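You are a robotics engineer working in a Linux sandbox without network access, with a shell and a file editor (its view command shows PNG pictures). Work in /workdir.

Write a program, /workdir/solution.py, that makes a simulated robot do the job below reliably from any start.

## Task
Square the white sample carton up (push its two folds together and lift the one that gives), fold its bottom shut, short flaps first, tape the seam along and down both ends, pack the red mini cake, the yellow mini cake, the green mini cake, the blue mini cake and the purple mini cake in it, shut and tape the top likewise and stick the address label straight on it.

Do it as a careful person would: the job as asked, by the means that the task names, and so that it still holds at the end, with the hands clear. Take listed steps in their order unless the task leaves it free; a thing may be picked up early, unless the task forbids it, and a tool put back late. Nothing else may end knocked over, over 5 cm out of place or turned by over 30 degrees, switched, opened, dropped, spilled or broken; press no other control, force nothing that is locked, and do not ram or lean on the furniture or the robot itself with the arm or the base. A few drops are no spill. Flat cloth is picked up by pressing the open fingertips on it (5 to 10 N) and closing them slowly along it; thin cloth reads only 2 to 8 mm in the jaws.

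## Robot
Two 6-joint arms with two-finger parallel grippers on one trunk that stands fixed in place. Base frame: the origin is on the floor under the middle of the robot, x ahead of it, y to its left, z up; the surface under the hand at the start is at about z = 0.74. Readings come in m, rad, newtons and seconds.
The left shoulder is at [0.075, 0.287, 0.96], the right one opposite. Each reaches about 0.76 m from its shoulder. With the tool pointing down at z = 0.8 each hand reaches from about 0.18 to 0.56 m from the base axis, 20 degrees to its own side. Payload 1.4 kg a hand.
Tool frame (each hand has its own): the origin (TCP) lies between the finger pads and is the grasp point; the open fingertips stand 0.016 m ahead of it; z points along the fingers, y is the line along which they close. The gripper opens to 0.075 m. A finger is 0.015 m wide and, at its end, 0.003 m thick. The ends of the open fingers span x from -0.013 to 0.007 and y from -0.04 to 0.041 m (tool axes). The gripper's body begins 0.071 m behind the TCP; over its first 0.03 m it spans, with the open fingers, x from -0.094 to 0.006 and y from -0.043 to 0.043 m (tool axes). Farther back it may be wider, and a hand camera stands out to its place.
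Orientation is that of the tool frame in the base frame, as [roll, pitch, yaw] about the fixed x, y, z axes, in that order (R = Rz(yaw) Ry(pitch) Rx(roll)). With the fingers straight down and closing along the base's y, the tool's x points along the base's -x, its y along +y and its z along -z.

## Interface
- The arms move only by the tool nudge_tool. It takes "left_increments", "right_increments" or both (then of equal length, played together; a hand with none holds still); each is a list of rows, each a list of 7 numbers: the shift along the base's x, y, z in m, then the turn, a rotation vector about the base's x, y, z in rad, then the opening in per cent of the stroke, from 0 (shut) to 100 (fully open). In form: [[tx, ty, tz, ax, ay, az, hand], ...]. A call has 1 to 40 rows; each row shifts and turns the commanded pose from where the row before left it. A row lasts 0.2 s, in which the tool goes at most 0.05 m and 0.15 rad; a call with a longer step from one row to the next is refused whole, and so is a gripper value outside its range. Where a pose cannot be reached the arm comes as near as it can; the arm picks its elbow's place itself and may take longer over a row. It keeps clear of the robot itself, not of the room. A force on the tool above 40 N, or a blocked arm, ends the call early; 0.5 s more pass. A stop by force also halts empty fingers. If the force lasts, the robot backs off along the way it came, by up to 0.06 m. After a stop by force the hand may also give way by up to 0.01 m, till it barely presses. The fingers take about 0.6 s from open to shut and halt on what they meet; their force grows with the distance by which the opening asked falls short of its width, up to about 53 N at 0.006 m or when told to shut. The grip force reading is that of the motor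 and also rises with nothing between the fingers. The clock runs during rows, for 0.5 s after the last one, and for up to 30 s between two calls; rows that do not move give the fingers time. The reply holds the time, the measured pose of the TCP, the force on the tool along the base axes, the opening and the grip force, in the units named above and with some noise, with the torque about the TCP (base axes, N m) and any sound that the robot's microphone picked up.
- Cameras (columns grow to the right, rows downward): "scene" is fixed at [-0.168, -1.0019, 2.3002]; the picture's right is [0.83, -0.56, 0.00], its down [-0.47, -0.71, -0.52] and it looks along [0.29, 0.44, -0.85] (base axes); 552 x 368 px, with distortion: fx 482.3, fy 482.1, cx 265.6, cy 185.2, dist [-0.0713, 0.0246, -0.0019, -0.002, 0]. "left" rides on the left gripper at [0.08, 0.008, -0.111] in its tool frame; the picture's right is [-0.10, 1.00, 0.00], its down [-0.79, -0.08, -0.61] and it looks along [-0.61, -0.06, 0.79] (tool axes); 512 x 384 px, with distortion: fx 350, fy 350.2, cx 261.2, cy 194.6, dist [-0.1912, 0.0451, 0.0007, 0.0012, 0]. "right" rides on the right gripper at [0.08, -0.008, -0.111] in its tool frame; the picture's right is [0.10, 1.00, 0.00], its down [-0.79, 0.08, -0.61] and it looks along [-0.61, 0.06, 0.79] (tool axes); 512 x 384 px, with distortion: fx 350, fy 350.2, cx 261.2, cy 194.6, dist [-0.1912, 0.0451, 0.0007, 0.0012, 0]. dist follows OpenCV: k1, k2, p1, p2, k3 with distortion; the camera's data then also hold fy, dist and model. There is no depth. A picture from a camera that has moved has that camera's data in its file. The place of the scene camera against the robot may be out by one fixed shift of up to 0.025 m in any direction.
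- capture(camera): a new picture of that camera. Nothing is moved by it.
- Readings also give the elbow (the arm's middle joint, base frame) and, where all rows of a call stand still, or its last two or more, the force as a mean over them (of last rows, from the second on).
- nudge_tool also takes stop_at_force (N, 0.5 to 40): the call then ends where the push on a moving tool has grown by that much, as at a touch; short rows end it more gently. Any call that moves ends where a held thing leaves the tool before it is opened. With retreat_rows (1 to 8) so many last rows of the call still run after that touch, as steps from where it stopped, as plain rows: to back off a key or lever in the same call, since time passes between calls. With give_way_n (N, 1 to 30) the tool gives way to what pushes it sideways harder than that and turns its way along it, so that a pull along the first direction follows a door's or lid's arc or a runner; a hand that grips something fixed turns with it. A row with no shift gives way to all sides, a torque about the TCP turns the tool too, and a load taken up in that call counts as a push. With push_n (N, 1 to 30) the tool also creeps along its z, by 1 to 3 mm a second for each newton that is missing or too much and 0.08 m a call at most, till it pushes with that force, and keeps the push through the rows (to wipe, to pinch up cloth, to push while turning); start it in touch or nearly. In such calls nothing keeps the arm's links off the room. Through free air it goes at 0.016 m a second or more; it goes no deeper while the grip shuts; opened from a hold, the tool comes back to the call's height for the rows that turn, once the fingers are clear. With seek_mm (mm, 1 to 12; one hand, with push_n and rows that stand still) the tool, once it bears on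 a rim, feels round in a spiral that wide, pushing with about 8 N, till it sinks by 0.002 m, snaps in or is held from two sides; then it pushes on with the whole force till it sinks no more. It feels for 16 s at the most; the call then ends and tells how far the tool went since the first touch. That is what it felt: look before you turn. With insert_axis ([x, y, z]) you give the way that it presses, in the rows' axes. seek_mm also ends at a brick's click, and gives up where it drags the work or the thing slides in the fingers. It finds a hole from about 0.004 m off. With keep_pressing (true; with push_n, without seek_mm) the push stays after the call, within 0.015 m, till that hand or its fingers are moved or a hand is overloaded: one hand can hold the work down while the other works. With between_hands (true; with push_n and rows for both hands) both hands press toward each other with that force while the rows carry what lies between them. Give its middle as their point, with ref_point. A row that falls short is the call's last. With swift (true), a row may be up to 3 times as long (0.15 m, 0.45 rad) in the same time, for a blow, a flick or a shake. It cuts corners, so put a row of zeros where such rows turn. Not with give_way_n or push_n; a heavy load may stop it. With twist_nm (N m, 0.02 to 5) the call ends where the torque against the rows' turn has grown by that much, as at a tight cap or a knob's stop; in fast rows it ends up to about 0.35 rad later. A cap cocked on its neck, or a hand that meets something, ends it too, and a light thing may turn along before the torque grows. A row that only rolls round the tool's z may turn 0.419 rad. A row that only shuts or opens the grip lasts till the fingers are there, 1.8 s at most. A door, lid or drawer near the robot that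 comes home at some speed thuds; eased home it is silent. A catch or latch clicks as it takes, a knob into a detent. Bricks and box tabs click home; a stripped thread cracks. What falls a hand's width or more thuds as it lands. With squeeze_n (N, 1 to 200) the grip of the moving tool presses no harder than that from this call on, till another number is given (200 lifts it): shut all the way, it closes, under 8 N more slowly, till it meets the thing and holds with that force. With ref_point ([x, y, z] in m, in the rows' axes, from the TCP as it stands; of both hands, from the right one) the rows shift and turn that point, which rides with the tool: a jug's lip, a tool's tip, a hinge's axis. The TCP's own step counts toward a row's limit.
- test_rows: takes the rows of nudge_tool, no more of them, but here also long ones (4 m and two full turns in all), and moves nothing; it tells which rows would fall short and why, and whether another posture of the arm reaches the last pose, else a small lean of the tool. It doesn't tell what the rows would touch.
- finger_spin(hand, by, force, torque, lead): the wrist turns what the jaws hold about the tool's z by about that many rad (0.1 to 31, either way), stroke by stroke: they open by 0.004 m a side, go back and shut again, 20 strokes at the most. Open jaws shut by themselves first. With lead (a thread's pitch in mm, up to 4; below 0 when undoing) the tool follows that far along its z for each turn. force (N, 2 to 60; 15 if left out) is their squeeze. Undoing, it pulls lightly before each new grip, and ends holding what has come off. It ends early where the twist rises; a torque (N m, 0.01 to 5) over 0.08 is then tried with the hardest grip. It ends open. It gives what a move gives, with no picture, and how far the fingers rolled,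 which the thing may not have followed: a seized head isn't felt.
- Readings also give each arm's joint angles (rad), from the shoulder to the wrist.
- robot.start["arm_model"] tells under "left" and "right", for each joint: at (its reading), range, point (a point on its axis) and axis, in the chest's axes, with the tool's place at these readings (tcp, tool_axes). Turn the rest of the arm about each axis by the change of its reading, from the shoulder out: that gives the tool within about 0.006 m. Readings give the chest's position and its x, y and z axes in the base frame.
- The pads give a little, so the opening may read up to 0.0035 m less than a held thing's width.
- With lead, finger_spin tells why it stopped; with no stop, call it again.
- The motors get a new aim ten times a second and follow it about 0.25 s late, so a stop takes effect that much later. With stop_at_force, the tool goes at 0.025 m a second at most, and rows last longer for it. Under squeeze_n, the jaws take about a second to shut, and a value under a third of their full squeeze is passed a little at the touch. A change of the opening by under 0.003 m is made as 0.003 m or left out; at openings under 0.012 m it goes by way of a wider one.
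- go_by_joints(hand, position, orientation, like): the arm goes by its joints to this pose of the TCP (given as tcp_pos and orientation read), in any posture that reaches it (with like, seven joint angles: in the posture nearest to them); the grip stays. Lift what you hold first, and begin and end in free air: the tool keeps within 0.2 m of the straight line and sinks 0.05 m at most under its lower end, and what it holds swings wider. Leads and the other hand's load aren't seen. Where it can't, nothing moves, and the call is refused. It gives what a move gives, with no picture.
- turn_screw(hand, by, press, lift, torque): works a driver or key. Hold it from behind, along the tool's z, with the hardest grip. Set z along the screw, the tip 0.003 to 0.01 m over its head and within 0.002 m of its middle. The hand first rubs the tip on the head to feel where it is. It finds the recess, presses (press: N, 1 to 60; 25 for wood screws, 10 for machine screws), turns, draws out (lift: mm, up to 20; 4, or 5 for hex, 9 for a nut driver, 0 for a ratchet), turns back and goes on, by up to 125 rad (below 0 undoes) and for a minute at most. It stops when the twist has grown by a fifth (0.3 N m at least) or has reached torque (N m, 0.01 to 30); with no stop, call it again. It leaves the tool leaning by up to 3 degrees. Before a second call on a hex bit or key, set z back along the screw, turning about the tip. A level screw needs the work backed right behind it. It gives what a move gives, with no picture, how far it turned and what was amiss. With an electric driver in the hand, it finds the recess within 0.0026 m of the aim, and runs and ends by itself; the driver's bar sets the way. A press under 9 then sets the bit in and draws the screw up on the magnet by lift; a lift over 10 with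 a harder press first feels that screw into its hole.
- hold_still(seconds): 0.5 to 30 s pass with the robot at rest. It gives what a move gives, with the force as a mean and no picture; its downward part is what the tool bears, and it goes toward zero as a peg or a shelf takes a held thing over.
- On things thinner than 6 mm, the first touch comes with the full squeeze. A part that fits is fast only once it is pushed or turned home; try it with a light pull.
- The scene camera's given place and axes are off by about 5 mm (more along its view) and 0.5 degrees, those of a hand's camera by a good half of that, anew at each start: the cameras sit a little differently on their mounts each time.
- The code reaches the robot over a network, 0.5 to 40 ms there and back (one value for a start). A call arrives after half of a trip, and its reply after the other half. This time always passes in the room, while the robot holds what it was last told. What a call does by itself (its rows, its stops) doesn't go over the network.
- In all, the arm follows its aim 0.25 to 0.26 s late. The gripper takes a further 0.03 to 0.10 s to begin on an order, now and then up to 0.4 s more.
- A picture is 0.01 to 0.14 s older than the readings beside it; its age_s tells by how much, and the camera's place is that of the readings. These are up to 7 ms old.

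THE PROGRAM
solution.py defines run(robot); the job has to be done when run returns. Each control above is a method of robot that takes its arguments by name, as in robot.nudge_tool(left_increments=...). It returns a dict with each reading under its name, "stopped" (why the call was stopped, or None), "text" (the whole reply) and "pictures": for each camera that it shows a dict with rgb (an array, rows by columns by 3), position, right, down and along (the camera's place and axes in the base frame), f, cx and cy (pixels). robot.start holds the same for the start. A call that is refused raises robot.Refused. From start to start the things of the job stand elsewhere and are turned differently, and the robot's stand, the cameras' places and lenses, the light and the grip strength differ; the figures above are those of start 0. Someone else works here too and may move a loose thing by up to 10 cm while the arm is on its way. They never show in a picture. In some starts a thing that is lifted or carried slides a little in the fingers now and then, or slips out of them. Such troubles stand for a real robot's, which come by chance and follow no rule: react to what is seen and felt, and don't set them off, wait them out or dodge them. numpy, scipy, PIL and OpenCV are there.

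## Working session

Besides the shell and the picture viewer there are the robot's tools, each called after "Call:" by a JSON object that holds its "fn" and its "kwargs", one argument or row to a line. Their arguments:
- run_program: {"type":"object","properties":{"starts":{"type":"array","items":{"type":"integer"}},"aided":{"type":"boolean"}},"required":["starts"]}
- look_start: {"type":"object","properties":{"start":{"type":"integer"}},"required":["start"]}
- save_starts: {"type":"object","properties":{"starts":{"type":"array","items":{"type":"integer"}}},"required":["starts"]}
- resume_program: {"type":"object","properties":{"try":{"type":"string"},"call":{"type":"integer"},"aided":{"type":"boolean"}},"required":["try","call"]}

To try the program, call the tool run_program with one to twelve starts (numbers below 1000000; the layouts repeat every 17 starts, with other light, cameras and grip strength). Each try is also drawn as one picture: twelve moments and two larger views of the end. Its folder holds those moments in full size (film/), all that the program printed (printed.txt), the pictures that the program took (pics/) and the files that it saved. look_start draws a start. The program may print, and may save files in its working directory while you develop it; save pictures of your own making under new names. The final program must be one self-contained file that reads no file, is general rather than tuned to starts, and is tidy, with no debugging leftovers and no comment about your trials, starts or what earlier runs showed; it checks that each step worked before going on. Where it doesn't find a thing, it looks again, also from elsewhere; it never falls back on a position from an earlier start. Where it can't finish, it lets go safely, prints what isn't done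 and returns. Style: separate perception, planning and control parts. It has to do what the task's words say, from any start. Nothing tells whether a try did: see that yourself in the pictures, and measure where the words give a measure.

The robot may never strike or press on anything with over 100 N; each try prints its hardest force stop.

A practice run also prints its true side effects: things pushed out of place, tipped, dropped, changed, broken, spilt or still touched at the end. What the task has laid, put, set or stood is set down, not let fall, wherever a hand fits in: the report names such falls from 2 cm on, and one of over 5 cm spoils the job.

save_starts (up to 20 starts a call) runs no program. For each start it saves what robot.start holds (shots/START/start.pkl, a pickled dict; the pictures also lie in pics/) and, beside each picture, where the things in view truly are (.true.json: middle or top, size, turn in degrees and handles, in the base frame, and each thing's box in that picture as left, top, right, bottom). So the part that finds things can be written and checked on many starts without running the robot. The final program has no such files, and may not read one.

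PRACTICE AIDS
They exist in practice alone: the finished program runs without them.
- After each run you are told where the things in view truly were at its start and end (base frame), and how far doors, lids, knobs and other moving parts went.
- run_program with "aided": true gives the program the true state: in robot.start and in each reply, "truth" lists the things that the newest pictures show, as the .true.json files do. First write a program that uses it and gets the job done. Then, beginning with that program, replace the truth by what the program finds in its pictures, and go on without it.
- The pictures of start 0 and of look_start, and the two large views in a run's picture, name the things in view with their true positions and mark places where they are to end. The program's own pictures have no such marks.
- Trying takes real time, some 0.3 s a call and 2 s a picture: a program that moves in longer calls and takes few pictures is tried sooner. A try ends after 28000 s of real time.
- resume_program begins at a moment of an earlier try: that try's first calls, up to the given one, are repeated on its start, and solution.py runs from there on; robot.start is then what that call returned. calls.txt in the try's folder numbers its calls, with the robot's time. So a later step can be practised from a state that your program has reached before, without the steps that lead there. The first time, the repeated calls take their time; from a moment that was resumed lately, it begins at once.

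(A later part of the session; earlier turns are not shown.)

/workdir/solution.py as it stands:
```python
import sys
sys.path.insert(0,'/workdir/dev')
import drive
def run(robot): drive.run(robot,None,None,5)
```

```bash
cd /workdir; ls; ls dev; wc dev/*.py; cat dev/go.sh
```

```text
dev
old
pics
runs
shots
solution.py
start0
tmp
__pycache__
cmds.py
control.py
crop.py
da.sh
dbg.py
drive.py
dry.py
dryall.py
ed.py
finders.py
geometry.py
go.sh
gtrace.py
job.py
lab.py
lab2.py
layouts.py
mont.py
mover.py
old
ov.py
planning.py
plans.py
pv.py
py
rec.py
rough.py
search.py
sl.sh
stub.py
survey.py
sv.py
things.py
tr.sh
trace.py
views.py
worker.py
x1.py
x2.py
x3.py
x4.py
x5.py
x6.py
xp.py
    22     80    953 dev/cmds.py
   227   1294  11907 dev/control.py
     9     42    632 dev/crop.py
    15     65   1100 dev/dbg.py
   113    499   7635 dev/drive.py
    66    284   4168 dev/dry.py
     8     34    541 dev/dryall.py
    16     59    944 dev/ed.py
   299   2104  17148 dev/finders.py
   238   1117   7631 dev/geometry.py
    12     93   1177 dev/gtrace.py
   439   2500  23892 dev/job.py
    55    226   3216 dev/lab.py
    46    217   3043 dev/lab2.py
    28    100   1544 dev/layouts.py
    14     64    847 dev/mont.py
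    97    512   4973 dev/mover.py
     7     37    424 dev/ov.py
   188   1137   8501 dev/planning.py
   453   3831  28190 dev/plans.py
    23     93   1555 dev/pv.py
    24     64    862 dev/rec.py
    14     51   1388 dev/rough.py
   101    565   4694 dev/search.py
     7     24    324 dev/stub.py
     1      4     22 dev/survey.py
    13     60    899 dev/sv.py
   221   1231   9307 dev/things.py
    21    136   1570 dev/trace.py
   212   1436  11220 dev/views.py
   262   1412  13302 dev/worker.py
    12     35    755 dev/x1.py
    19     53   1279 dev/x2.py
    16    118   1405 dev/x3.py
    14     41   1045 dev/x4.py
    33    167   2134 dev/x5.py
     3     10    134 dev/x6.py
     6     17    316 dev/xp.py
  3354  19812 180677 total
#!/bin/bash
# go.sh [checkpoint-glob] [until]: write the dev stub
ck=None; [ -n "$1" ] && [ "$1" != - ] && ck="'$(ls /workdir/runs/$1 | tail -1)'"
un=None; [ -n "$2" ] && un="'$2'"
printf "import sys\nsys.path.insert(0,'/workdir/dev')\nimport drive\ndef run(robot): drive.run(robot,$ck,$un,${3:-5})\n" > /workdir/solution.py; tail -1 /workdir/solution.py
```

```bash
cd /workdir/dev; cat job.py
```

```text
from worker import *


# =====================================================================================
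# Control: the steps of the job
# =====================================================================================
TOP_SPOTS = {"left": (-0.092, 0, TOP + 0.002), "right": (0.092, 0, TOP + 0.002)}


class Job(Worker):
    """Each step begins from the state that was last seen, so that it can be taken up again after a trouble."""

    def __init__(self, robot):
        super().__init__(robot)
        self.retry = 0

    # ---- the carton's place and shape ----------------------------------------------
    def drag(self, goal, spots, force=4):
        """Slide the carton to a pose with fingertips that press on it. They slip a little, so they go a little beyond."""
        arms, carton = self.arms, self.carton
        paths, merit = plan_drag(arms, carton, goal, spots)
        if merit < 0:
            goal = between(carton.T, goal, 0.6)
            paths, merit = plan_drag(arms, carton, goal, {"right": np.mean(list(spots.values()), 0)})
        require(merit, "drag the carton")
        arms.travel({**PARK, **{hand: raised(path[0], 0.04) for hand, path in paths.items()}}, 0)
        self.move({hand: [raised(path[0], 0.004), Step(path[0], -force * EZ)] for hand, path in paths.items()}, speed=0.06)
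        ways = {hand: unit(tf(path[-1], TIP) - tf(path[0], TIP) + 1e-9) for hand, path in paths.items()}
        self.move({hand: [Step(shifted(T, 0.009 * ways[hand]), force * (0.3 * ways[hand] - EZ)) for T in path[1:]]
                   for hand, path in paths.items()}, speed=0.08)
        self.move({hand: [arms.where(hand), raised(arms.where(hand), 0.04)] for hand in paths}, speed=0.1)
        self.see_carton(carton.moved_to(goal))

    def make_room(self):
        """Bring the flat carton to where it can be squared, and the loose things out of its way."""
        for enough in (0.06, 0.04, 0.02, 0, -0.02, -0.03):
            flat = self.carton
            there = plan_squaring_site(self.arms, flat, enough)
            self.clear(squaring_zone(self.arms, flat, there))
            if there is not flat:
                self.drag(there.T, {"left": (-0.1, 0.004, 0), "right": (0.08, 0.006, 0)})
            elif separation(self.see_carton(), flat) < 0.02:
                return
        raise Failure("the flat carton does not come to its place")

    def on_fold(self, flat):
        radius = norm(tf(self.arms.where("right"), TIP) - tf(on_table(*footing(flat)), (LENGTH / 2, 0, 0)))
        confirm(radius > 0.145, "the fingertip has slipped off the fold")

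    def lead_fold(self, flat, *stages):
        """Lead the right fold along its arc through stages (angle, force), against the left fingertip on the other fold."""
        left, steps = fold_tool("left", flat, -0.125, 0), []
        for angle, force in stages:
            T = on_arc(flat, angle)
            push = force * unit(tf(left, TIP) - tf(T, TIP))
            steps.append((Step(left, -push * vec(1, 1, 0) - 2 * EZ), Step(T, push)))
        self.move(dict(zip(SIDE, zip(*steps))), speed=0.05)
        self.on_fold(flat)

    def meet_groove(self, flat, height):
        """Set the left fingertip on the table at one fold of the flat carton, and the right one between the walls' ends at the other,
        at a height over the table as it feels it. The right hand repeats its approach till the joints' friction is made up for."""
        arms, u = self.arms, heading(footing(flat)[1])
        above = {"left": fold_tool("left", flat, -0.135, 0.008), "right": fold_tool("right", flat, 0.312, 0.008)}
        arms.travel({hand: raised(T, 0.04) for hand, T in above.items()}, 0)
        self.move({hand: [T] for hand, T in above.items()}, speed=0.08)
        arms.settle(above, 0.003, 1)
        self.move({hand: [Step(raised(arms.aimed(hand), -0.008), -4 * EZ)] for hand in SIDE}, speed=0.04, rest=1)
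        goal = fold_tool("right", flat, 0.297, height + tf(arms.where("right"), TIP)[2] - TABLE_Z)
        T = shifted(goal, -0.003 * u - 0.001 * EZ)
        for _ in range(5):
            self.move({"left": [Step(fold_tool("left", flat, -0.122, 0), -2 * EZ)], "right": [shifted(T, 0.025 * u), T]}, speed=0.04)
            error = tf(goal, TIP) - tf(arms.where("right"), TIP)
            if abs(error[2]) < 0.0008:
                break
            T = shifted(T, error - 0.7 * (error @ u) * u)

    def buckle(self, flat):
        """Push the flat carton's folds together and lift the right one."""
        arms, u = self.arms, heading(footing(flat)[1])
        self.meet_groove(flat, (0.01, 0.0085, 0.011)[self.retry % 3])
        left, right = fold_tool("left", flat, -0.125, 0), arms.aimed("right")
        for force, lift in ((3, 0), (12, 0), (25, 0), (25, 0.007), (25, 0.02)):
            self.move({"left": [Step(left, force * u - 2 * EZ)], "right": [Step(raised(right, lift), -force * u)]}, speed=0.03)
            self.on_fold(flat)
        self.lead_fold(flat, (15, 25), (25, 22), (35, 17))
        opened = norm(tf(arms.where("right"), TIP) - tf(arms.where("left"), TIP)) < 0.389
        if not opened:
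            self.lead_fold(flat, (15, 17), (2, 12))
        confirm(opened, "the carton has not opened")

    def meet_fold(self, flat, angle):
        """Set the fingertips on both folds of a carton that stands partly open."""
        arms, u = self.arms, heading(footing(flat)[1])
        left, right = fold_tool("left", flat, -0.137, 0), on_arc(flat, angle)
        outward = unit(heading(footing(flat)[1]) * np.cos(angle * DEG / 2) + EZ * np.sin(angle * DEG / 2))
        arms.travel({"left": raised(shifted(left, -0.01 * u), 0.04), "right": shifted(right, 0.04 * outward)}, 0)
        self.move({"left": [raised(left, 0.006), Step(left, -2 * EZ)], "right": [shifted(right, 0.016 * outward)]}, speed=0.06)
        arms.settle({"right": shifted(right, 0.016 * outward)}, 0.001)
        self.lead_fold(flat, (angle, 3), (angle, np.interp(angle, (20, 60, 90), (20, 9, 6))))

    def lean_over(self, flat, angle, seconds):
        """Lead the walls from their angle over to the other side and keep them there, so that they spring back square."""
        press = unit(-EZ - 0.22 * heading(footing(flat)[1]))
        self.lead_fold(flat, *[stage for stage in ((45, 13), (55, 10), (65, 8), (78, 6)) if stage[0] > angle], (max(angle, 90), 6))
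        self.move({"left": [fold_tool("left", flat, -0.16, 0.04), fold_tool("left", flat, -0.24, 0.12)],
                   "right": [Step(on_arc(flat, 94), 8 * press), Step(on_arc(flat, 98), 11 * press)]})
        self.go("right", *[Step(on_arc(flat, angle), 10 * press) for angle in (108, 116, 124, 132, 137)], speed=0.05)
        self.arms.rest(seconds)
        self.go("right", *[Step(on_arc(flat, angle), 2 * press) for angle in (125, 112, 100)], raised(on_arc(flat, 94), 0.008),
                raised(on_arc(flat, 94), 0.05), speed=0.06)
        self.see_carton(flat.sheared(0))

    def square(self):
        for seconds in (6, 10, 20):
            if self.carton.shear < 4 * DEG:
                break
            angle = 90 - self.carton.shear / DEG
            if angle < 12:
                self.make_room()
            self.guesses = [self.carton.sheared(shear * DEG) for shear in (0, 45)]
            if angle < 12:
                self.buckle(self.carton)
            else:
                self.meet_fold(self.carton, angle)
            self.lean_over(self.carton, angle, seconds)
        confirm(abs(self.carton.shear) < 12 * DEG, "the carton is not square")

    def stand_up(self, foot):
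        arms, carton = self.arms, self.carton
        meet, path, merit, standing = plan_stand_up(arms, carton, standing_site(arms, STANDING_YAW), foot)
        require(merit, "stand the carton up")
        arms.travel({"left": PARK["left"], "right": drawn_back(meet, FLAP_ENTRY)}, 0.05)
        self.arrive("right", meet, speed=0.06)
        self.go("right", Step(between(meet, path[0], 0.5), opening=0.02), Step(path[0], opening=0), rest=3, speed=0.05)
        confirm(0.0012 < arms.width("right") < 0.009, "the right hand has missed the flap")
        self.guesses = [standing.folded({FAR_FLAP: -10 * DEG}), carton]
        self.go("right", *[raised(T, -0.004 * (k >= 4)) for k, T in enumerate(path)][1:], speed=0.06, rest=1)
        arms.grip("right", 0.05)
        self.go("right", drawn_back(path[-1], 0.045), speed=0.08)
        confirm(not self.see_carton().lies, "the carton has fallen back")

    def lay_down(self):
        arms = self.arms
        for _ in range(3):
            there = plan_turning_site(arms, self.carton)
            if there is self.carton:
                break
            self.drag(there.T, TOP_SPOTS)
        path, merit, lying_down = plan_lay_down(arms, self.carton)
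        require(merit, "lay the carton down")
        arms.travel({"left": PARK["left"], "right": raised(path[0], 0.04)}, 0)
        self.arrive("right", raised(path[0], 0.008), speed=0.06)
        arms.bias["right"] = (arms.aimed("right") - raised(path[0], 0.008))[:3, 3]
        self.guesses = [lying_down.moved_to(shifted(lying_down.T, 0.05 * lying_down.T[:3, 2])), self.carton]
        arms.track([{"right": [Step(T, -force * EZ)]} for T, force in zip(path, (4, 4, 3, 2, 1.5))], np.eye(3)[:2], speed=0.04)
        self.go("right", *[shifted(T, arms.bias["right"]) for T in path[5:]], speed=0.03)
        confirm(self.see_carton().lies, "the carton has not tipped over")

    def upend(self):
        """Stand the squared carton on its top flaps."""
        if self.carton.lies:
            self.square()
            self.stand_up(HEIGHT / 2 + FLAP)

    def turn_over(self):
        if self.carton.shut:
            self.lay_down()
        if self.carton.lies:
            self.stand_up(TOP)
        self.spread()

    # ---- flaps ---------------------------------------------------------------------
    def spread(self):
        """Slide the open carton to its site and bend its long flaps outward, clear of the short ones."""
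        arms, site = self.arms, standing_site(self.arms, FOLDING_YAW)
        if self.carton.gapes and stands_at(self.carton, site, 0.025, 5 * DEG):
            return
        paths, merit, spread = plan_spread(arms, self.carton, site, -46 * DEG)
        if merit < 0:
            self.slide_to(site)
            paths, merit, spread = plan_spread(arms, self.carton, site, -46 * DEG)
        require(merit, "spread the long flaps")
        self.pinch(paths)
        self.move({hand: [Step(T, -EZ) for T in path[2:5]] for hand, path in paths.items()}, speed=0.06)
        arms.rest(4)
        self.move({hand: [path[3], Step(path[3], opening=PINCH_OPENING)] for hand, path in paths.items()}, speed=0.08)
        self.move({hand: [path[5]] for hand, path in paths.items()})
        flaps = self.see_carton(spread).flaps
        confirm(max(flaps[key] for key in LONG_FLAPS) < -4 * DEG, "the long flaps do not stay spread")

    def fold(self, hand, pinch, roll, press, holding=None):
        """Bend a flap and keep the fingertip on it. The other hand, if it is holding a flap down, leaves when this one takes over."""
        arms = self.arms
        self.pinch({hand: pinch})
        self.go(hand, *roll[:3], speed=0.07)
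        if holding:
            self.leave_flap(OTHER[hand], holding)
            self.park(OTHER[hand])
        for steps, speed in ((roll[3:], 0.07), (press[:2], 0.018), (press[2:] + press[-1:], 0.07)):
            arms.track([{hand: [step]} for step in steps], EZ[None], speed=speed)

    def leave_flap(self, hand, steps):
        self.go(hand, steps[-2].T, raised(steps[2].T, 0.01), raised(steps[2].T, 0.06), speed=0.08)

    def fold_alone(self, hand, key, last, seconds):
        arms, carton = self.arms, self.carton
        plan = plan_fold(arms, hand, carton, key, last)
        self.park(OTHER[hand])
        self.fold(hand, *plan)
        arms.rest(seconds)
        self.leave_flap(hand, plan[2])
        self.see_carton(carton.folded({key: 0.64 * (last - 12) * DEG}))

    def crease(self, hand, key, last):
        """Bend a flap far beyond level, so that it springs back to level."""
        arms, carton = self.arms, self.carton
        steps = plan_crease(arms, hand, carton, key, last)
        arms.travel({OTHER[hand]: PARK[OTHER[hand]], hand: raised(steps[0].T, 0.03)}, steps[0].opening)
        arms.track([{hand: [step]} for step in steps[:1] * 2 + steps + steps[-1:]], speed=0.05)
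        arms.rest(2)
        self.go(hand, *[Step(step.T, opening=step.opening) for step in steps[-2::-1]], raised(steps[0].T, 0.03), speed=0.06)
        self.see_carton(carton.folded({key: PI / 2}))

    def fold_right_flap(self):
        if self.carton.flaps[RIGHT_FLAP] < 42 * DEG:
            self.fold_alone("right", RIGHT_FLAP, 100, 3 + 4 * self.retry)
            confirm(self.carton.flaps[RIGHT_FLAP] > 42 * DEG, "the right flap has sprung back")
        for last in (152, 157, 162):
            if self.carton.flaps[RIGHT_FLAP] < 82 * DEG:
                self.crease("right", RIGHT_FLAP, last)
        confirm(self.carton.flaps[RIGHT_FLAP] > 75 * DEG, "the right flap does not stay down")

    def fold_far_flap(self):
        """The right hand folds the left short flap and holds it down till the far flap lies over it."""
        arms, carton = self.arms, self.carton
        short, far = plan_trapping(arms, carton)
        self.park("left")
        self.guesses = [carton.folded({LEFT_FLAP: 87 * DEG, FAR_FLAP: 50 * DEG})]
        self.fold("right", *short)
        self.fold("left", *far, holding=short[2])
        arms.rest(6)
        self.leave_flap("left", far[2])
        confirm(self.see_carton().traps_short_flaps, "the far flap does not lie over the short ones")

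    def slide_to(self, site):
        for _ in range(2):
            if stands_at(self.carton, site, 0.016, 4 * DEG):
                break
            if self.carton.shut:
                self.drag(raised(site, self.carton.T[2, 3] - TABLE_Z), TOP_SPOTS)
                continue
            hand, path, there = plan_slide(self.arms, self.carton, site)
            self.park(OTHER[hand])
            self.pinch({hand: path})
            self.go(hand, Step(path[2], -0.5 * EZ), speed=0.04, turn=0.15)
            self.arms.settle({hand: path[2]}, 0.003, 2)
            self.go(hand, Step(path[2], opening=PINCH_OPENING), path[3], speed=0.08)
            self.see_carton(there)

    def hold_long_flaps(self):
        """Leaves the left hand holding both flaps down."""
        arms, carton = self.arms, self.carton
        hold = plan_press(arms, "left", carton, -0.075, STROKE, alone=False)
        arms.travel({"left": raised(hold, 0.065)}, STROKE)
        self.go("left", raised(hold, 0.04), Step(raised(hold, 0.025), -3 * EZ), Step(hold, -10 * EZ), Step(hold, -16 * EZ), speed=0.04)
        carton = self.see_carton(carton.closed(), carton.closed(60 * DEG), hands=["right"])
        self.guesses = [carton.closed(), carton.closed(52 * DEG)]
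        confirm(carton.shut, "the long flaps are not down")

    def close(self):
        """Fold the upper flaps shut, short ones first, and tape them."""
        if self.is_taped():
            return
        self.stage_gun()
        if not self.carton.traps_short_flaps:
            self.spread()
            self.fold_right_flap()
            self.fold_far_flap()
        for key in LONG_FLAPS:
            if self.carton.flaps[key] < 40 * DEG:
                self.fold_alone("left", key, 90, 6 + 4 * self.retry)
        self.slide_to(standing_site(self.arms, TAPING_YAW))
        self.hold_long_flaps()
        self.tape()
        confirm(self.is_taped(), "the tape does not run along the seam and down both ends")

    # ---- tape ----------------------------------------------------------------------
    def tape(self):
        arms, carton = self.arms, self.carton
        R = carton.T[:3, :3]
        raises, merit = plan_taping(arms, carton, TAPING_GRIP)
        require(merit, "tape the seam")

        def step(x, z, raise_by, fx=0.0, fz=0.0):
            return Step(gun_upright(carton, x, z, raise_by) @ TAPING_GRIP, R @ vec(fx, 0, fz), inv(TAPING_GRIP)[:3, 3])

        def run(steps):
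            for s in steps:
                pressing = R.T @ s.wrench[:3]
                brace = Step(arms.aimed("left"), -HOLDING_FORCE * EZ - 0.6 * pressing[0] * R[:, 0])
                arms.track([{"right": [s]}], R.T[np.abs(pressing) < 1.2], meanwhile={"left": [brace]}, speed=0.05)

        steps = [step(x, z, raise_by, fx, fz) for (x, z, _, _, fx, fz), raise_by in zip(TAPE_PATH, raises)]
        cuts = [step(-WALL_RUN, TAPE_PATH[-1][1], raise_by, 4, 0) for raise_by in (42, 50, 56, 62)]
        off = step(-WALL_RUN - 0.025, TAPE_PATH[-1][1], 42)
        self.take_gun(TAPING_GRIP)
        hold = plan_hold(arms, carton, steps[HAND_OVER:] + cuts + [off])
        arms.travel({"right": steps[0].T}, speed=0.15, turn=0.5)
        run(steps[:HAND_OVER + 1])
        self.go("left", arms.aimed("left"), raised(arms.aimed("left"), 0.035))
        arms.travel({"left": raised(hold, 0.03)}, 0)
        self.go("left", hold, Step(hold, -16 * EZ), speed=0.06)
        run(steps[HAND_OVER + 1:])
        for cut in cuts:
            run([cut])
            if arms.heard("snap"):
                break
        self.move({"right": [off], "left": [Step(hold, -12 * EZ)]}, speed=0.05)
        self.go("left", hold, raised(hold, 0.03))
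        self.park("left")
        self.put_down("right")
        self.see_carton()

    def is_taped(self):
        """Judge the tape by the last look at the carton and by one more at its right end."""
        carton = self.carton
        if not carton.shut or taped_share(carton, self.seen, -0.115, 0.115) < 0.85 or taped_depth(carton, self.seen, -1) < 0.028:
            return False
        try:
            self.view_from(["right"], carton.at(END, 0, 0.02), 0.33, carton.T[:3, :3] @ vec(-1, 0.2, -0.2))
        except Failure:
            self.view_from(["right"], carton.at(END, 0, 0.02), 0.33, carton.T[:3, :3] @ vec(-1, 0.3, -0.6))
        return taped_depth(carton, self.look(["right"]), 1) >= 0.028

    # ---- cakes and label -----------------------------------------------------------
    def pack(self, name):
        arms = self.arms
        if name not in self.things and holds(self.carton, name, self.seen):
            return
        self.spread()
        paths, setting = plan_packing(arms, self.carton, COLOURS.index(name))

        def merits():
            return np.minimum(setting, cake_merits(arms, "right", name, self.known(name).T).max(1) + 0.04)

        enough = min(0.09, setting.max() - 0.02)
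        if merits().max() < enough:
            self.move_cake(name, self.carton.points(), setting > enough)
        self.park("left")
        tilt = best(range(len(paths)), merits(), "pack the %s cake" % name, 0.2, -0.0002 * np.abs(CAKE_TILTS))
        entry, above, low, there, clear = paths[tilt]
        self.pick_cake("right", name, tilt)
        arms.travel({"right": entry}, speed=0.16, turn=0.55)
        self.arrive("right", above, speed=0.1)
        arms.bias["right"] = (arms.aimed("right") - above)[:3, 3]
        arms.track([{"right": [Step(T)]} for T in (low, there, raised(there, -0.004))], speed=0.06)
        del self.loads["right"]
        arms.let_go("right", 0.066)
        self.go("right", clear, entry, speed=0.1)
        arms.grip("right", STROKE, 1, squeeze_n=200)
        confirm(holds(self.see_carton(), name, self.seen), "the %s cake does not show in the carton" % name)

    def take_label(self):
        """Peel the label off its feeder by its free end. Returns the tool's pose in the label's frame."""
        arms, carton = self.arms, self.carton
        self.park("right")
        feeder = self.see("feeder", "left", 0.33)
        label = feeder.T
        confirm(share("white", self.seen, label, (-0.02, 0.05), (-0.03, 0.03)) > 0.4, "there is no label on the feeder")
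        way = np.array([label, shifted(label, -0.04 * label[:3, 0]), label_on(carton, 0, 0.012, 12), label_on(carton, 0.07, 0.07, 20)])
        grip = best(LABEL_GRIPS, arms.merits("left", way[:, None] @ LABEL_GRIPS, 0.035, ("feeder", "carton"), ends=0).min(0), "take the label",
                    0.15, -0.001 * np.arange(len(LABEL_GRIPS)))
        arms.travel({"left": way[1] @ grip}, 0.035)
        self.arrive("left", label @ grip, speed=0.04)
        arms.grip("left", 0, 5)
        self.go("left", *[shifted(label @ grip, rise * EZ - back * label[:3, 0]) for rise, back in ((0.015, 0.005), (0.05, 0.03))], speed=0.025)
        self.go("left", shifted(label @ grip, 0.14 * EZ - 0.06 * label[:3, 0]), speed=0.06)
        arms.take("left", carried(inv(grip), balls((-0.03, 0, -0.015), (0.03, 0, -0.055), 0.04, 2)))
        return grip

    def lay_label(self, grip):
        """Lower the label onto the carton, free end first; the right hand holds that end while the left lets go."""
        arms, carton = self.arms, self.carton
        arms.travel({"left": label_on(carton, 0, 0.1) @ grip}, speed=0.12, turn=0.4)
        self.arrive("left", label_on(carton, 0, 0.075, 5) @ grip, speed=0.05)
        offset = (arms.aimed("left") - label_on(carton, 0, 0.075, 5) @ grip)[:3, 3]
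        self.go("left", *[shifted(label_on(carton, 0, height, pitch) @ grip, offset) for height, pitch in ((0.04, 15), (0.012, 12))], speed=0.03)
        arms.take("left", NOTHING)
        dab = plan_press(arms, "right", carton, 0.015, alone=False)
        arms.travel({"right": raised(dab, 0.05)}, 0)
        self.go("right", dab, Step(dab, -8 * EZ), speed=0.05)
        arms.grip("left", 0.014)
        self.go("left", label_on(carton, 0.05, 0.012, 12) @ grip, speed=0.02)
        self.go("left", label_on(carton, 0.07, 0.07, 20) @ grip)
        self.go("right", dab, raised(dab, 0.05))

    def is_labelled(self):
        """Whether, in the last look at the carton, something hides the middle of its tape."""
        return taped_share(self.carton, self.seen, -0.055, 0.025) < 0.25

    def stick_label(self):
        if not self.is_labelled():
            self.lay_label(self.take_label())
        self.park("left")
        for x in (0.028, -0.015, -0.055):
            dab = plan_press(self.arms, "right", self.carton, x, 0.04)
            self.arms.travel({"right": raised(dab, 0.04)}, 0.04)
            self.go("right", dab, Step(dab, -7 * EZ), dab, raised(dab, 0.04), speed=0.06)
        self.see_carton()
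        confirm(self.is_labelled(), "the label does not show on the carton")

    # ---- the whole job -------------------------------------------------------------
    def steps(self):
        return [("find the things", self.survey), ("square the carton up", self.upend), ("fold and tape its bottom", self.close),
                ("turn it over", self.turn_over), *[("pack the %s cake" % name, functools.partial(self.pack, name)) for name in COLOURS],
                ("shut and tape the top", self.close), ("stick the label on", self.stick_label)]

    def attempt(self, step, tries=6):
        """Take a step, again after each trouble. Returns whether it worked."""
        troubles = Failure, self.arms.robot.Refused
        for self.retry in range(tries):
            try:
                step()
                return True
            except troubles as trouble:
                print("Trouble: %s." % trouble)
            with contextlib.suppress(*troubles):
                self.recover()
        return False


def run(robot):
    job = Job(robot)
    left_to_do = [what for what, _ in itertools.dropwhile(lambda step: job.attempt(step[1]), job.steps())]
    for what, step in (("put the tape gun back", job.return_gun), ("draw the hands back", functools.partial(job.park, *SIDE))):
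        if not job.attempt(step, 3):
            left_to_do.append(what)
    print("Not done: %s." % "; ".join(left_to_do) if left_to_do else "The carton is packed, taped and labelled.")
```

```bash
cd /workdir/dev; cat worker.py mover.py search.py
```

```text
from plans import *


# =====================================================================================
# Control: looking at the things and handling the loose ones
# =====================================================================================
SURVEY = {
    "left": [(-0.4, -0.4, 2.1, 1.3, 1.3, -1.6), (0.8, 0.1, 2.1, 1.1, 2.4, -1.0), (0.6, 0.3, 1.4, 1.2, 1.8, -0.8),
             (0.6, 0.1, 1.6, 1.0, 1.6, 0.4), (0.4, -0.4, 2.3, 0.4, 1.2, 1.7), (0.2, 0.0, 2.2, 0.3, 0.8, 1.4),
             (0.2, 0.4, 1.7, 1.3, 0.8, 1.6), (0.0, 0.0, 1.5, 1.4, 1.57, 0.0)],
    "right": [(0.7, -0.1, 2.2, 0.5, 2.4, -0.9), (0.0, -0.2, 2.2, 0.7, 2.3, -1.8), (-0.8, 0.4, 1.4, 1.3, 1.6, -1.1),
              (-0.8, 0.0, 2.1, 0.9, 0.9, 1.4), (-0.3, 0.0, 1.7, 1.3, 1.8, 1.6), (0.4, 0.2, 1.3, 1.4, 1.5, 1.5),
              (0.2, 0.3, 1.9, 0.8, 0.8, 1.8), (0.0, -0.1, 1.5, 1.3, 1.57, 0.0)]}
SIGHT = {"left": unit(vec(0.25, -0.6, -0.75)), "right": unit(vec(0.4, 0.3, -0.85))}
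LOOKOUTS = (("left", 0.4, 0.05), ("right", 0.42, -0.55), ("left", 0.6, 0.2), ("right", 0.3, -0.25), ("left", 0.62, -0.1),
            ("right", 0.65, -0.4), ("left", 0.3, 0.3), ("right", 0.45, -0.1))


def confirm(condition, otherwise):
    if not condition:
        raise Failure(otherwise)


class Worker:
    """Keeps track of where the things are, and takes and puts the loose ones."""

    def __init__(self, robot):
        self.arms = Mover(robot)
        self.things = self.arms.things
        self.palettes = {}
        self.seen = []      # the evidence of the last look
        self.guesses = []   # states in which the present motion may leave the carton
        self.loads = {}     # for a hand that holds something: its name, the thing where it lay, and the tool's pose in its frame
        self.gun_home = None

    @property
    def carton(self):
        return self.things["carton"]

    # ---- looking -------------------------------------------------------------------
    def survey(self):
        """Look over the whole table, calibrate the arms on it and find the things."""
        arms, views = self.arms, []
        arms.swing({hand: [PARK[hand]] for hand in SIDE})
        for hand in SIDE:
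            for posture in SURVEY[hand]:
                arms.jump(hand, vec(*posture))
                arms.rest()
                views.append(arms.look(hand))
            arms.jump(hand, PARK[hand])
        models, misfit = calibrate(views)
        confirm(misfit < 1.5, "the views of the table do not fit together")
        arms.adopt(models)
        self.palettes = {hand: Palette([view for view in views if view.hand == hand]) for hand in SIDE}
        self.things.update(find_things([Evidence(view, self.palettes[view.hand]) for view in views]))
        for name in SOUGHT:
            self.known(name)

    def look(self, hands, on_wood=None):
        arms = self.arms
        arms.rest()
        self.seen = [Evidence(arms.look(hand), self.palettes[hand], arms.spheres(OTHER[hand], arms.where(OTHER[hand])), on_wood) for hand in hands]
        return self.seen

    def view_from(self, hands, target, distance=0.42, sight=None):
        def viewpoints(hands):
            return {hand: plan_view(self.arms, hand, target, SIGHT[hand] if sight is None else sight, distance) for hand in hands}

        try:
            self.arms.travel(viewpoints(hands), STROKE)
        except Failure:
            for hand in hands:
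                self.arms.travel(viewpoints([hand]), STROKE)

    def look_for(self, name, thing):
        """Search the whole table for a thing, from more and more places."""
        evidences, others = [], [other for key, other in self.things.items() if key not in (name, "table")]
        for hand, x, y in LOOKOUTS:
            with contextlib.suppress(Failure):
                self.park(OTHER[hand])
                self.view_from([hand], vec(x, y, TABLE_Z), 0.5, vec(x - 0.2, 0, -0.7))
                evidences += self.look([hand])
                found = find_anywhere(thing, evidences, self.things["bench"], others)
                if found:
                    self.things[name] = found
                    return found
        raise Failure("the %s is not to be found" % (name + " cake" * (name in COLOURS)))

    def known(self, name):
        return self.things.get(name) or self.look_for(name, SOUGHT[name])

    def still_there(self, name, hand, tolerance, **options):
        """Measure a thing anew from where the hand is. One that does not show is no longer known."""
        expected = self.things.pop(name)
        found = find(expected, self.look([hand]), **options)
        confirm(found, "the %s is gone from its place" % (name + " cake" * (name in COLOURS)))
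        self.things[name] = found
        return separation(found, expected) < tolerance

    def see(self, name, hand, distance):
        for _ in range(3):
            self.view_from([hand], self.known(name).middle, distance)
            if self.still_there(name, hand, 0.04):
                break
        return self.things[name]

    def see_carton(self, *guesses, hands=tuple(SIDE)):
        """Measure the carton anew, and note loose things that have moved. The given hands are free to move for a good view."""
        guesses, self.guesses = guesses or self.guesses or [self.carton], []
        for _ in range(3):
            self.things["carton"] = guesses[0]
            self.view_from(hands, guesses[0].middle)
            self.look(SIDE, lambda points: np.abs(self.things["bench"].inside(points) - 0.25) < 0.25)
            self.things["carton"] = find_carton(guesses, self.seen)
            if norm(self.carton.middle - guesses[0].middle) < 0.05:
                break
            guesses = [self.carton]
        if likeness(self.carton, self.seen) < 0.6:
            self.look_for("carton", self.carton)
        self.things.update(find_moved({name: self.things[name] for name in ("gun", *COLOURS) if name in self.things}, self.seen))
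        return self.carton

    # ---- small motions -------------------------------------------------------------
    def park(self, *hands):
        away = [hand for hand in hands if np.abs(self.arms.posture(hand) - PARK[hand]).max() > 0.02]
        self.arms.travel({hand: PARK[hand] for hand in away})

    def move(self, paths, **options):
        stop = self.arms.follow(paths, **options)
        confirm(not stop, "an arm was stopped: %s" % stop)

    def go(self, hand, *path, **options):
        self.move({hand: path}, **options)

    def arrive(self, hand, T, **options):
        self.go(hand, T, **options)
        self.arms.settle({hand: T})

    def pinch(self, paths):
        """Hands come by the first pose of their paths to the second, and take a flap there."""
        arms, poses = self.arms, {hand: path[1] for hand, path in paths.items()}
        arms.travel({hand: path[0] for hand, path in paths.items()}, PINCH_OPENING)
        self.move({hand: [T] for hand, T in poses.items()}, speed=0.08)
        arms.settle(poses, 0.003, 2)
        self.move({hand: [Step(arms.aimed(hand), opening=0)] for hand in poses}, rest=3)
        for hand in poses:
            confirm(0.0012 < arms.width(hand) < 0.009, "the %s hand has missed the flap" % hand)

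    def withdraw(self, hand):
        """Open a hand and draw it back from whatever it touches."""
        arms, here = self.arms, self.arms.where(hand)
        arms.let_go(hand, min(STROKE, max(PINCH_OPENING, arms.width(hand) + 0.01)))
        for T in (raised(drawn_back(here, 0.04), 0.015), raised(drawn_back(here, 0.05), 0.08)):
            if arms.merits(hand, T, without=("carton",), alone=False) > 0:
                arms.go(hand, T)

    def recover(self):
        """After a trouble: stop pressing, put back what the hands still hold, draw them away and look at the carton."""
        arms = self.arms
        arms.follow({hand: [arms.where(hand)] for hand in SIDE})
        for hand in list(self.loads):
            if arms.width(hand) < self.loads[hand][1].THICKNESS:
                del self.loads[hand]
        for hand in sorted(SIDE, key=lambda hand: hand not in self.loads):
            with contextlib.suppress(Failure):
                self.put_down(hand) if hand in self.loads else self.withdraw(hand)
        self.park(*(set(SIDE) - set(self.loads)))
        for hand in list(self.loads):
            self.put_down(hand)
        for hand in SIDE:
            arms.grip(hand, STROKE, 1, squeeze_n=200)
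        if "carton" in self.things:
            self.see_carton(self.carton, *self.guesses)

    # ---- loose things --------------------------------------------------------------
    def lift(self, hand, name, grip, height, speed):
        thing = self.things.pop(name)
        self.loads[hand] = name, thing, grip
        self.arms.take(hand, carried(inv(grip), thing.BALLS), thing.MASS, tf(inv(grip), thing.CENTRE))
        self.go(hand, raised(thing.T @ grip, height), speed=speed)

    def put_down(self, hand, T=None):
        """Set what the hand holds on the table, with the tool at T or else where it was taken."""
        arms, (name, thing, grip) = self.arms, self.loads[hand]
        T = thing.T @ grip if T is None else T
        arms.travel({hand: raised(T, 0.05)}, speed=0.14, turn=0.5)
        self.go(hand, raised(T, 0.015), speed=0.08)
        arms.settle({hand: raised(T, 0.015)}, 0.004, 1)
        self.go(hand, Step(raised(arms.aimed(hand), -0.016), -5 * thing.MASS * EZ, tf(inv(grip), thing.CENTRE)), speed=0.04)
        del self.loads[hand]
        self.things[name] = thing.moved_to(T @ inv(grip))
        arms.let_go(hand, min(STROKE, arms.width(hand) + 0.028))
        self.go(hand, raised(T, 0.06))
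        arms.grip(hand, STROKE, 1, squeeze_n=200)

    def pick_cake(self, hand, name, tilt):
        """Take a cake with the given tilt of the tool."""
        arms, grips = self.arms, cake_grips([CAKE_TILTS[tilt]], CAKE_YAWS)
        for _ in range(3):
            cake = self.things[name]
            swing = np.abs(arms.model[hand].rough_joints(cake.T @ grips) - arms.posture(hand)).max(1)
            grip = best(grips, cake_merits(arms, hand, name, cake.T)[tilt], "take the %s cake" % name, 0.15, -0.005 * swing)
            arms.travel({hand: raised(cake.T @ grip, 0.06)}, CAKE_OPENING)
            if self.still_there(name, hand, 0.015):
                break
        T = self.things[name].T @ grip
        self.go(hand, raised(T, 0.04), raised(T, 0.002), speed=0.08)
        arms.settle({hand: T})
        arms.grip(hand, 0, 8, squeeze_n=3)
        confirm(0.044 < arms.width(hand) < 0.06, "the %s cake is not in the hand" % name)
        self.lift(hand, name, grip, 0.07, 0.1)

    def move_cake(self, name, zone, tilts=None):
        hand, tilt, there = plan_cake_move(self.arms, name, zone, tilts)
        self.park(OTHER[hand])
        self.pick_cake(hand, name, tilt)
        self.put_down(hand, there)

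    def take_gun(self, grip):
        arms = self.arms
        for _ in range(3):
            gun = self.see("gun", "right", 0.36)
            require(gun_merits(arms, gun, grip[None])[0], "take the tape gun")
            arms.travel({"right": raised(gun.T @ grip, 0.07)}, STROKE)
            if stays(gun, self.look(["right"])):
                break
        self.go("right", Step(raised(gun.T @ grip, 0.05), opening=0.05), gun.T @ grip, speed=0.08)
        arms.settle({"right": gun.T @ grip})
        arms.grip("right", 0, 5)
        confirm(0.017 < arms.width("right") < 0.031, "the tape gun is not in the hand")
        self.gun_home = self.gun_home or gun
        self.lift("right", "gun", grip, 0.05, 0.05)

    def move_gun(self, places, liking, taping=False):
        grip, place = plan_gun_move(self.arms, self.things["gun"], places, liking, taping)
        self.take_gun(grip)
        self.put_down("right", place.T @ grip)

    def stage_gun(self):
        """Lay the gun so that the hand can take it for taping."""
        gun = self.known("gun")
        if gun_merits(self.arms, gun, TAPING_GRIP[None])[0] < 0.03:
            places = gun_places((22, 28, 34, 40))
            self.move_gun(places, [-separation(place, self.gun_home or gun) for place in places], True)

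    def return_gun(self):
        home = self.gun_home
        if home and separation(self.known("gun"), home) > 0.02:
            nearer = unit((arm_base("right") - home.middle) * vec(1, 1, 0))
            self.move_gun([home.moved_to(shifted(home.T, shift * nearer)) for shift in (0, 0.012, 0.024)], (0, -1, -2))
            confirm(separation(self.see("gun", "right", 0.36), home) < 0.05, "the tape gun is not back in its place")

    def clear(self, zone):
        """Move the cakes and the gun away from the zone's points, and fetch cakes that the carton would hem in."""
        arms = self.arms
        for name in COLOURS:
            if self.known(name) and (clearance(arms, zone, [name]) < 0.012 or hemmed_in(arms, name)):
                self.move_cake(name, zone)
        gun = self.known("gun")
        if clearance(arms, zone, ["gun"]) < 0.012:
            places = [place for place in gun_places((0, 12, 24, 30, 36)) if min(block.distance(zone).min() for block in place.blocks()) > 0.02]
            self.move_gun(places, [0.2 * (gun_merits(arms, place, TAPING_GRIP[None])[0] > 0.06) - separation(place, gun) for place in places])
from search import *


PARK = {"left": vec(-0.5, -0.3, 1.7, 1.3, 1.57, 0), "right": vec(-0.7, -0.3, 1.7, 1.3, 1.57, 0)}
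NOTHING = np.zeros((0, 4))


class Mover(Arms):
    """Arms that find their own way among the known things."""

    def __init__(self, robot):
        super().__init__(robot)
        self.things = {"table": TABLE, "trunk": TRUNK}
        self.held = {hand: NOTHING for hand in SIDE}

    def blocks(self, without=()):
        return [block for name, thing in self.things.items() if name not in without for block in thing.blocks()]

    @contextlib.contextmanager
    def supposing(self, changes):
        """Plan as if the named things were as given; None stands for gone."""
        known = self.things
        self.things = {name: thing for name, thing in {**known, **changes}.items() if thing}
        try:
            yield
        finally:
            self.things = known

    def shape(self, hand, opening=None):
        return np.vstack([hand_balls(hand, self.goal[hand].opening if opening is None else opening), self.held[hand]])

    def posture(self, hand):
        return self.model[hand].joints_for(self.aimed(hand))

    def spheres(self, hand, poses, opening=None):
        return arm_balls(self.model[hand], self.model[hand].rough_joints(np.asarray(poses)), self.shape(hand, opening))

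    def commanded_spheres(self, hand, steps, opening):
        return arm_balls(self.model[hand], [self.command_joints(hand, step) for step in steps], hand_balls(hand, opening))

    def room(self, hand, opening=None, without=(), alone=False):
        other = OTHER[hand]
        return Room(self.model[hand], self.shape(hand, opening), self.blocks(without), None if alone else self.spheres(other, self.aimed(other)))

    def merits(self, hand, poses, opening=None, without=(), touched=(), alone=True, ends=2):
        """How roomy each pose is: the least of joint margin (rad) and clearance (dm).
        The fingers' ends count for nothing, and the hand may come close to the touched blocks."""
        poses = np.asarray(poses)
        postures = self.model[hand].rough_joints(poses.reshape(-1, 4, 4))
        merits = joint_margin(postures)
        reached = merits > -0.05
        if reached.any():
            room = self.room(hand, opening, without, alone)
            room.in_hand = room.in_hand[ends:]
            room_merits = 10 * room.clearance(postures[reached])
            if touched:
                room_merits = np.minimum(room_merits, 0.05 + 20 * gaps(*arm_balls(room.model, postures[reached], room.in_hand), touched))
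            merits[reached] = np.minimum(merits[reached], room_merits)
        return merits.reshape(poses.shape[:-2])

    def way(self, hand, target, opening):
        q = self.model[hand].joints_for(self.within_reach(hand, target)) if np.ndim(target) == 2 else target
        if joint_margin(q) < -0.1:
            raise Failure("a pose is beyond the reach of the %s arm" % hand)
        return self.room(hand, max(self.goal[hand].opening, opening)).route(self.posture(hand), q)

    def travel(self, targets, opening=None, **options):
        """Move hands to postures or poses, round whatever is in the way; both at once where they stay well apart."""
        opening = {hand: self.goal[hand].opening if opening is None else opening[hand] if isinstance(opening, dict) else opening for hand in targets}
        waiting = list(targets)
        while waiting:
            routes = {hand: route for hand in waiting for route in [self.way(hand, targets[hand], opening[hand])] if route}
            if not routes:
                stuck = OTHER[waiting[0]]
                if len(waiting) < 2 or norm(self.posture(stuck) - PARK[stuck]) < 0.01:
                    raise Failure("the %s arm has no free way" % waiting[0])
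                self.travel({stuck: PARK[stuck]})
                continue
            if len(routes) == 2:
                a, b = (arm_balls(self.model[hand], self.postures_along(hand, routes[hand]), self.shape(hand, STROKE)) for hand in SIDE)
                if min(gaps_between((a[0][i], a[1]), (b[0][j], b[1])).min() for i, j in (np.s_[5:, :-5], np.s_[:, :], np.s_[:-5, 5:])) < 0.03:
                    del routes["left"]
            stop = self.swing(routes, opening, **options)
            if stop:
                raise Failure("an arm was stopped on its way: %s" % stop)
            waiting = [hand for hand in waiting if hand not in routes]
        for hand in self.adrift & set(targets):
            with contextlib.suppress(self.robot.Refused):
                self.jump(hand, inverse(hand, self.aim[hand]), self.goal[hand])

    def take(self, hand, spheres, mass=0.0, centre=(0, 0, 0)):
        """From now on the hand carries these spheres and this mass, given in the tool frame."""
        self.held[hand], self.model[hand].load = spheres, (mass, np.asarray(centre, float))

    def let_go(self, hand, opening):
        self.take(hand, NOTHING)
        self.grip(hand, opening)
from finders import *


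def roomiest(merits, step=1):
    """Merits by (waypoint, manner, setting): one manner, and a setting at each waypoint that changes by little.
    Returns the manner, the settings and their least merit."""
    cost = np.exp(-np.clip(merits, -0.5, 0.5) / 0.06)
    settings = np.arange(merits.shape[2])
    change = np.abs(settings[:, None] - settings)
    change = np.where(change > step, 1e9, 0.003 * change ** 2)
    total, came_from = cost[0], []
    for row in cost[1:]:
        options = total[:, None, :] + change
        came_from.append(options.argmin(2))
        total = options.min(2) + row
    manner, setting = np.unravel_index(total.argmin(), total.shape)
    chosen = [setting]
    for back in came_from[::-1]:
        chosen.insert(0, back[manner, chosen[0]])
    return manner, chosen, float(merits[np.arange(len(chosen)), manner, chosen].min())


ATTITUDES = np.array([rz(a * DEG) @ ry((p - 90) * DEG) @ FINGERS_DOWN @ rz(r * DEG)
                      for p in range(20, 101, 10) for a in range(-105, 106, 15) for r in range(-100, 101, 25)])


def best_pair(arms, poses, merits, opening, count=40):
    """Of each hand's paths, poses by (waypoint, choice), the two that are roomiest together, and their merit."""
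    top = {hand: np.argsort(-merits[hand])[:count] for hand in SIDE}
    spheres = {hand: [arms.spheres(hand, poses[hand][:, k], opening) for k in top[hand]] for hand in SIDE}
    found = (-9, 0, 0)
    for i, a in zip(top["left"], spheres["left"]):
        for j, b in zip(top["right"], spheres["right"]):
            own = min(merits["left"][i], merits["right"][j]) + 0.05 * (merits["left"][i] + merits["right"][j])
            if own > found[0]:
                found = max(found, (min(own, 12 * gaps_between(a, b).min()), i, j))
    return {"left": poses["left"][:, found[1]], "right": poses["right"][:, found[2]]}, found[0]


def smoothest(poses, merits, turn=0.45, stiffness=0.3):
    """One of the poses, given by (waypoint, choice), at each waypoint: roomy ones, with small turns between them."""
    good = [np.argsort(-row)[:400] for row in merits]
    total, came_from = 0, []
    for k, chosen in enumerate(good):
        if k:
            trace = poses[k][chosen, :3, :3].reshape(-1, 9) @ poses[k - 1][good[k - 1], :3, :3].reshape(-1, 9).T
            angle = np.arccos(np.clip((trace - 1) / 2, -1, 1))
            options = total + np.where(angle > turn, 1e9, stiffness * angle ** 2)
            came_from.append(options.argmin(1))
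            total = options.min(1)
        total = total + np.exp(-np.clip(merits[k][chosen], -0.5, 0.5) / 0.06)
    picks = [int(total.argmin())]
    for back in came_from[::-1]:
        picks.insert(0, back[picks[0]])
    picks = [chosen[pick] for chosen, pick in zip(good, picks)]
    return [row[k] for row, k in zip(poses, picks)], min(row[k] for row, k in zip(merits, picks)) - 9 * (total.min() > 1e8)


def smoothest_pair(arms, poses, merits, opening, **options):
    """Paths for both hands that also keep them clear of each other."""
    def beside(hand, path):
        return smoothest(poses[hand], [kept_apart(arms, hand, choices, row, opening, arms.spheres(OTHER[hand], [T], opening))
                                       for row, choices, T in zip(merits[hand], poses[hand], path)], **options)

    results = []
    for hand in SIDE:
        paths, worth = {hand: smoothest(poses[hand], merits[hand], **options)[0]}, {}
        for _ in range(3):
            hand = OTHER[hand]
            paths[hand], worth[hand] = beside(hand, paths[OTHER[hand]])
        results.append((paths, min(worth.values())))
    return max(results, key=lambda result: result[1])


def between(A, B, part):
    return moved(A, difference(A, B) * part)


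def best(choices, merits, what, enough=0.3, liking=0.0):
    """The choice with the highest merit; among those with enough, the best liked."""
    k = int(np.argmax(np.minimum(merits, enough) + 0.01 * np.asarray(merits) + liking))
    require(merits[k], what)
    return choices[k]


def require(merit, what):
    if merit < -0.04:
        raise Failure("there is no room or reach to %s" % what)


def apart(arms, hand, poses, opening, spheres):
    """Merits of poses for keeping clear of the other arm in all of its given postures."""
    own = arms.spheres(hand, poses, opening)
    return 0.03 + 10 * np.min([gaps_between(own, (centres[None], spheres[1])) for centres in spheres[0]], 0)


def kept_apart(arms, hand, poses, merits, opening, spheres):
    merits, fit = np.array(merits), np.asarray(merits) > -0.1
    if fit.any():
        merits[fit] = np.minimum(merits[fit], apart(arms, hand, poses[fit], opening, spheres))
    return merits
```

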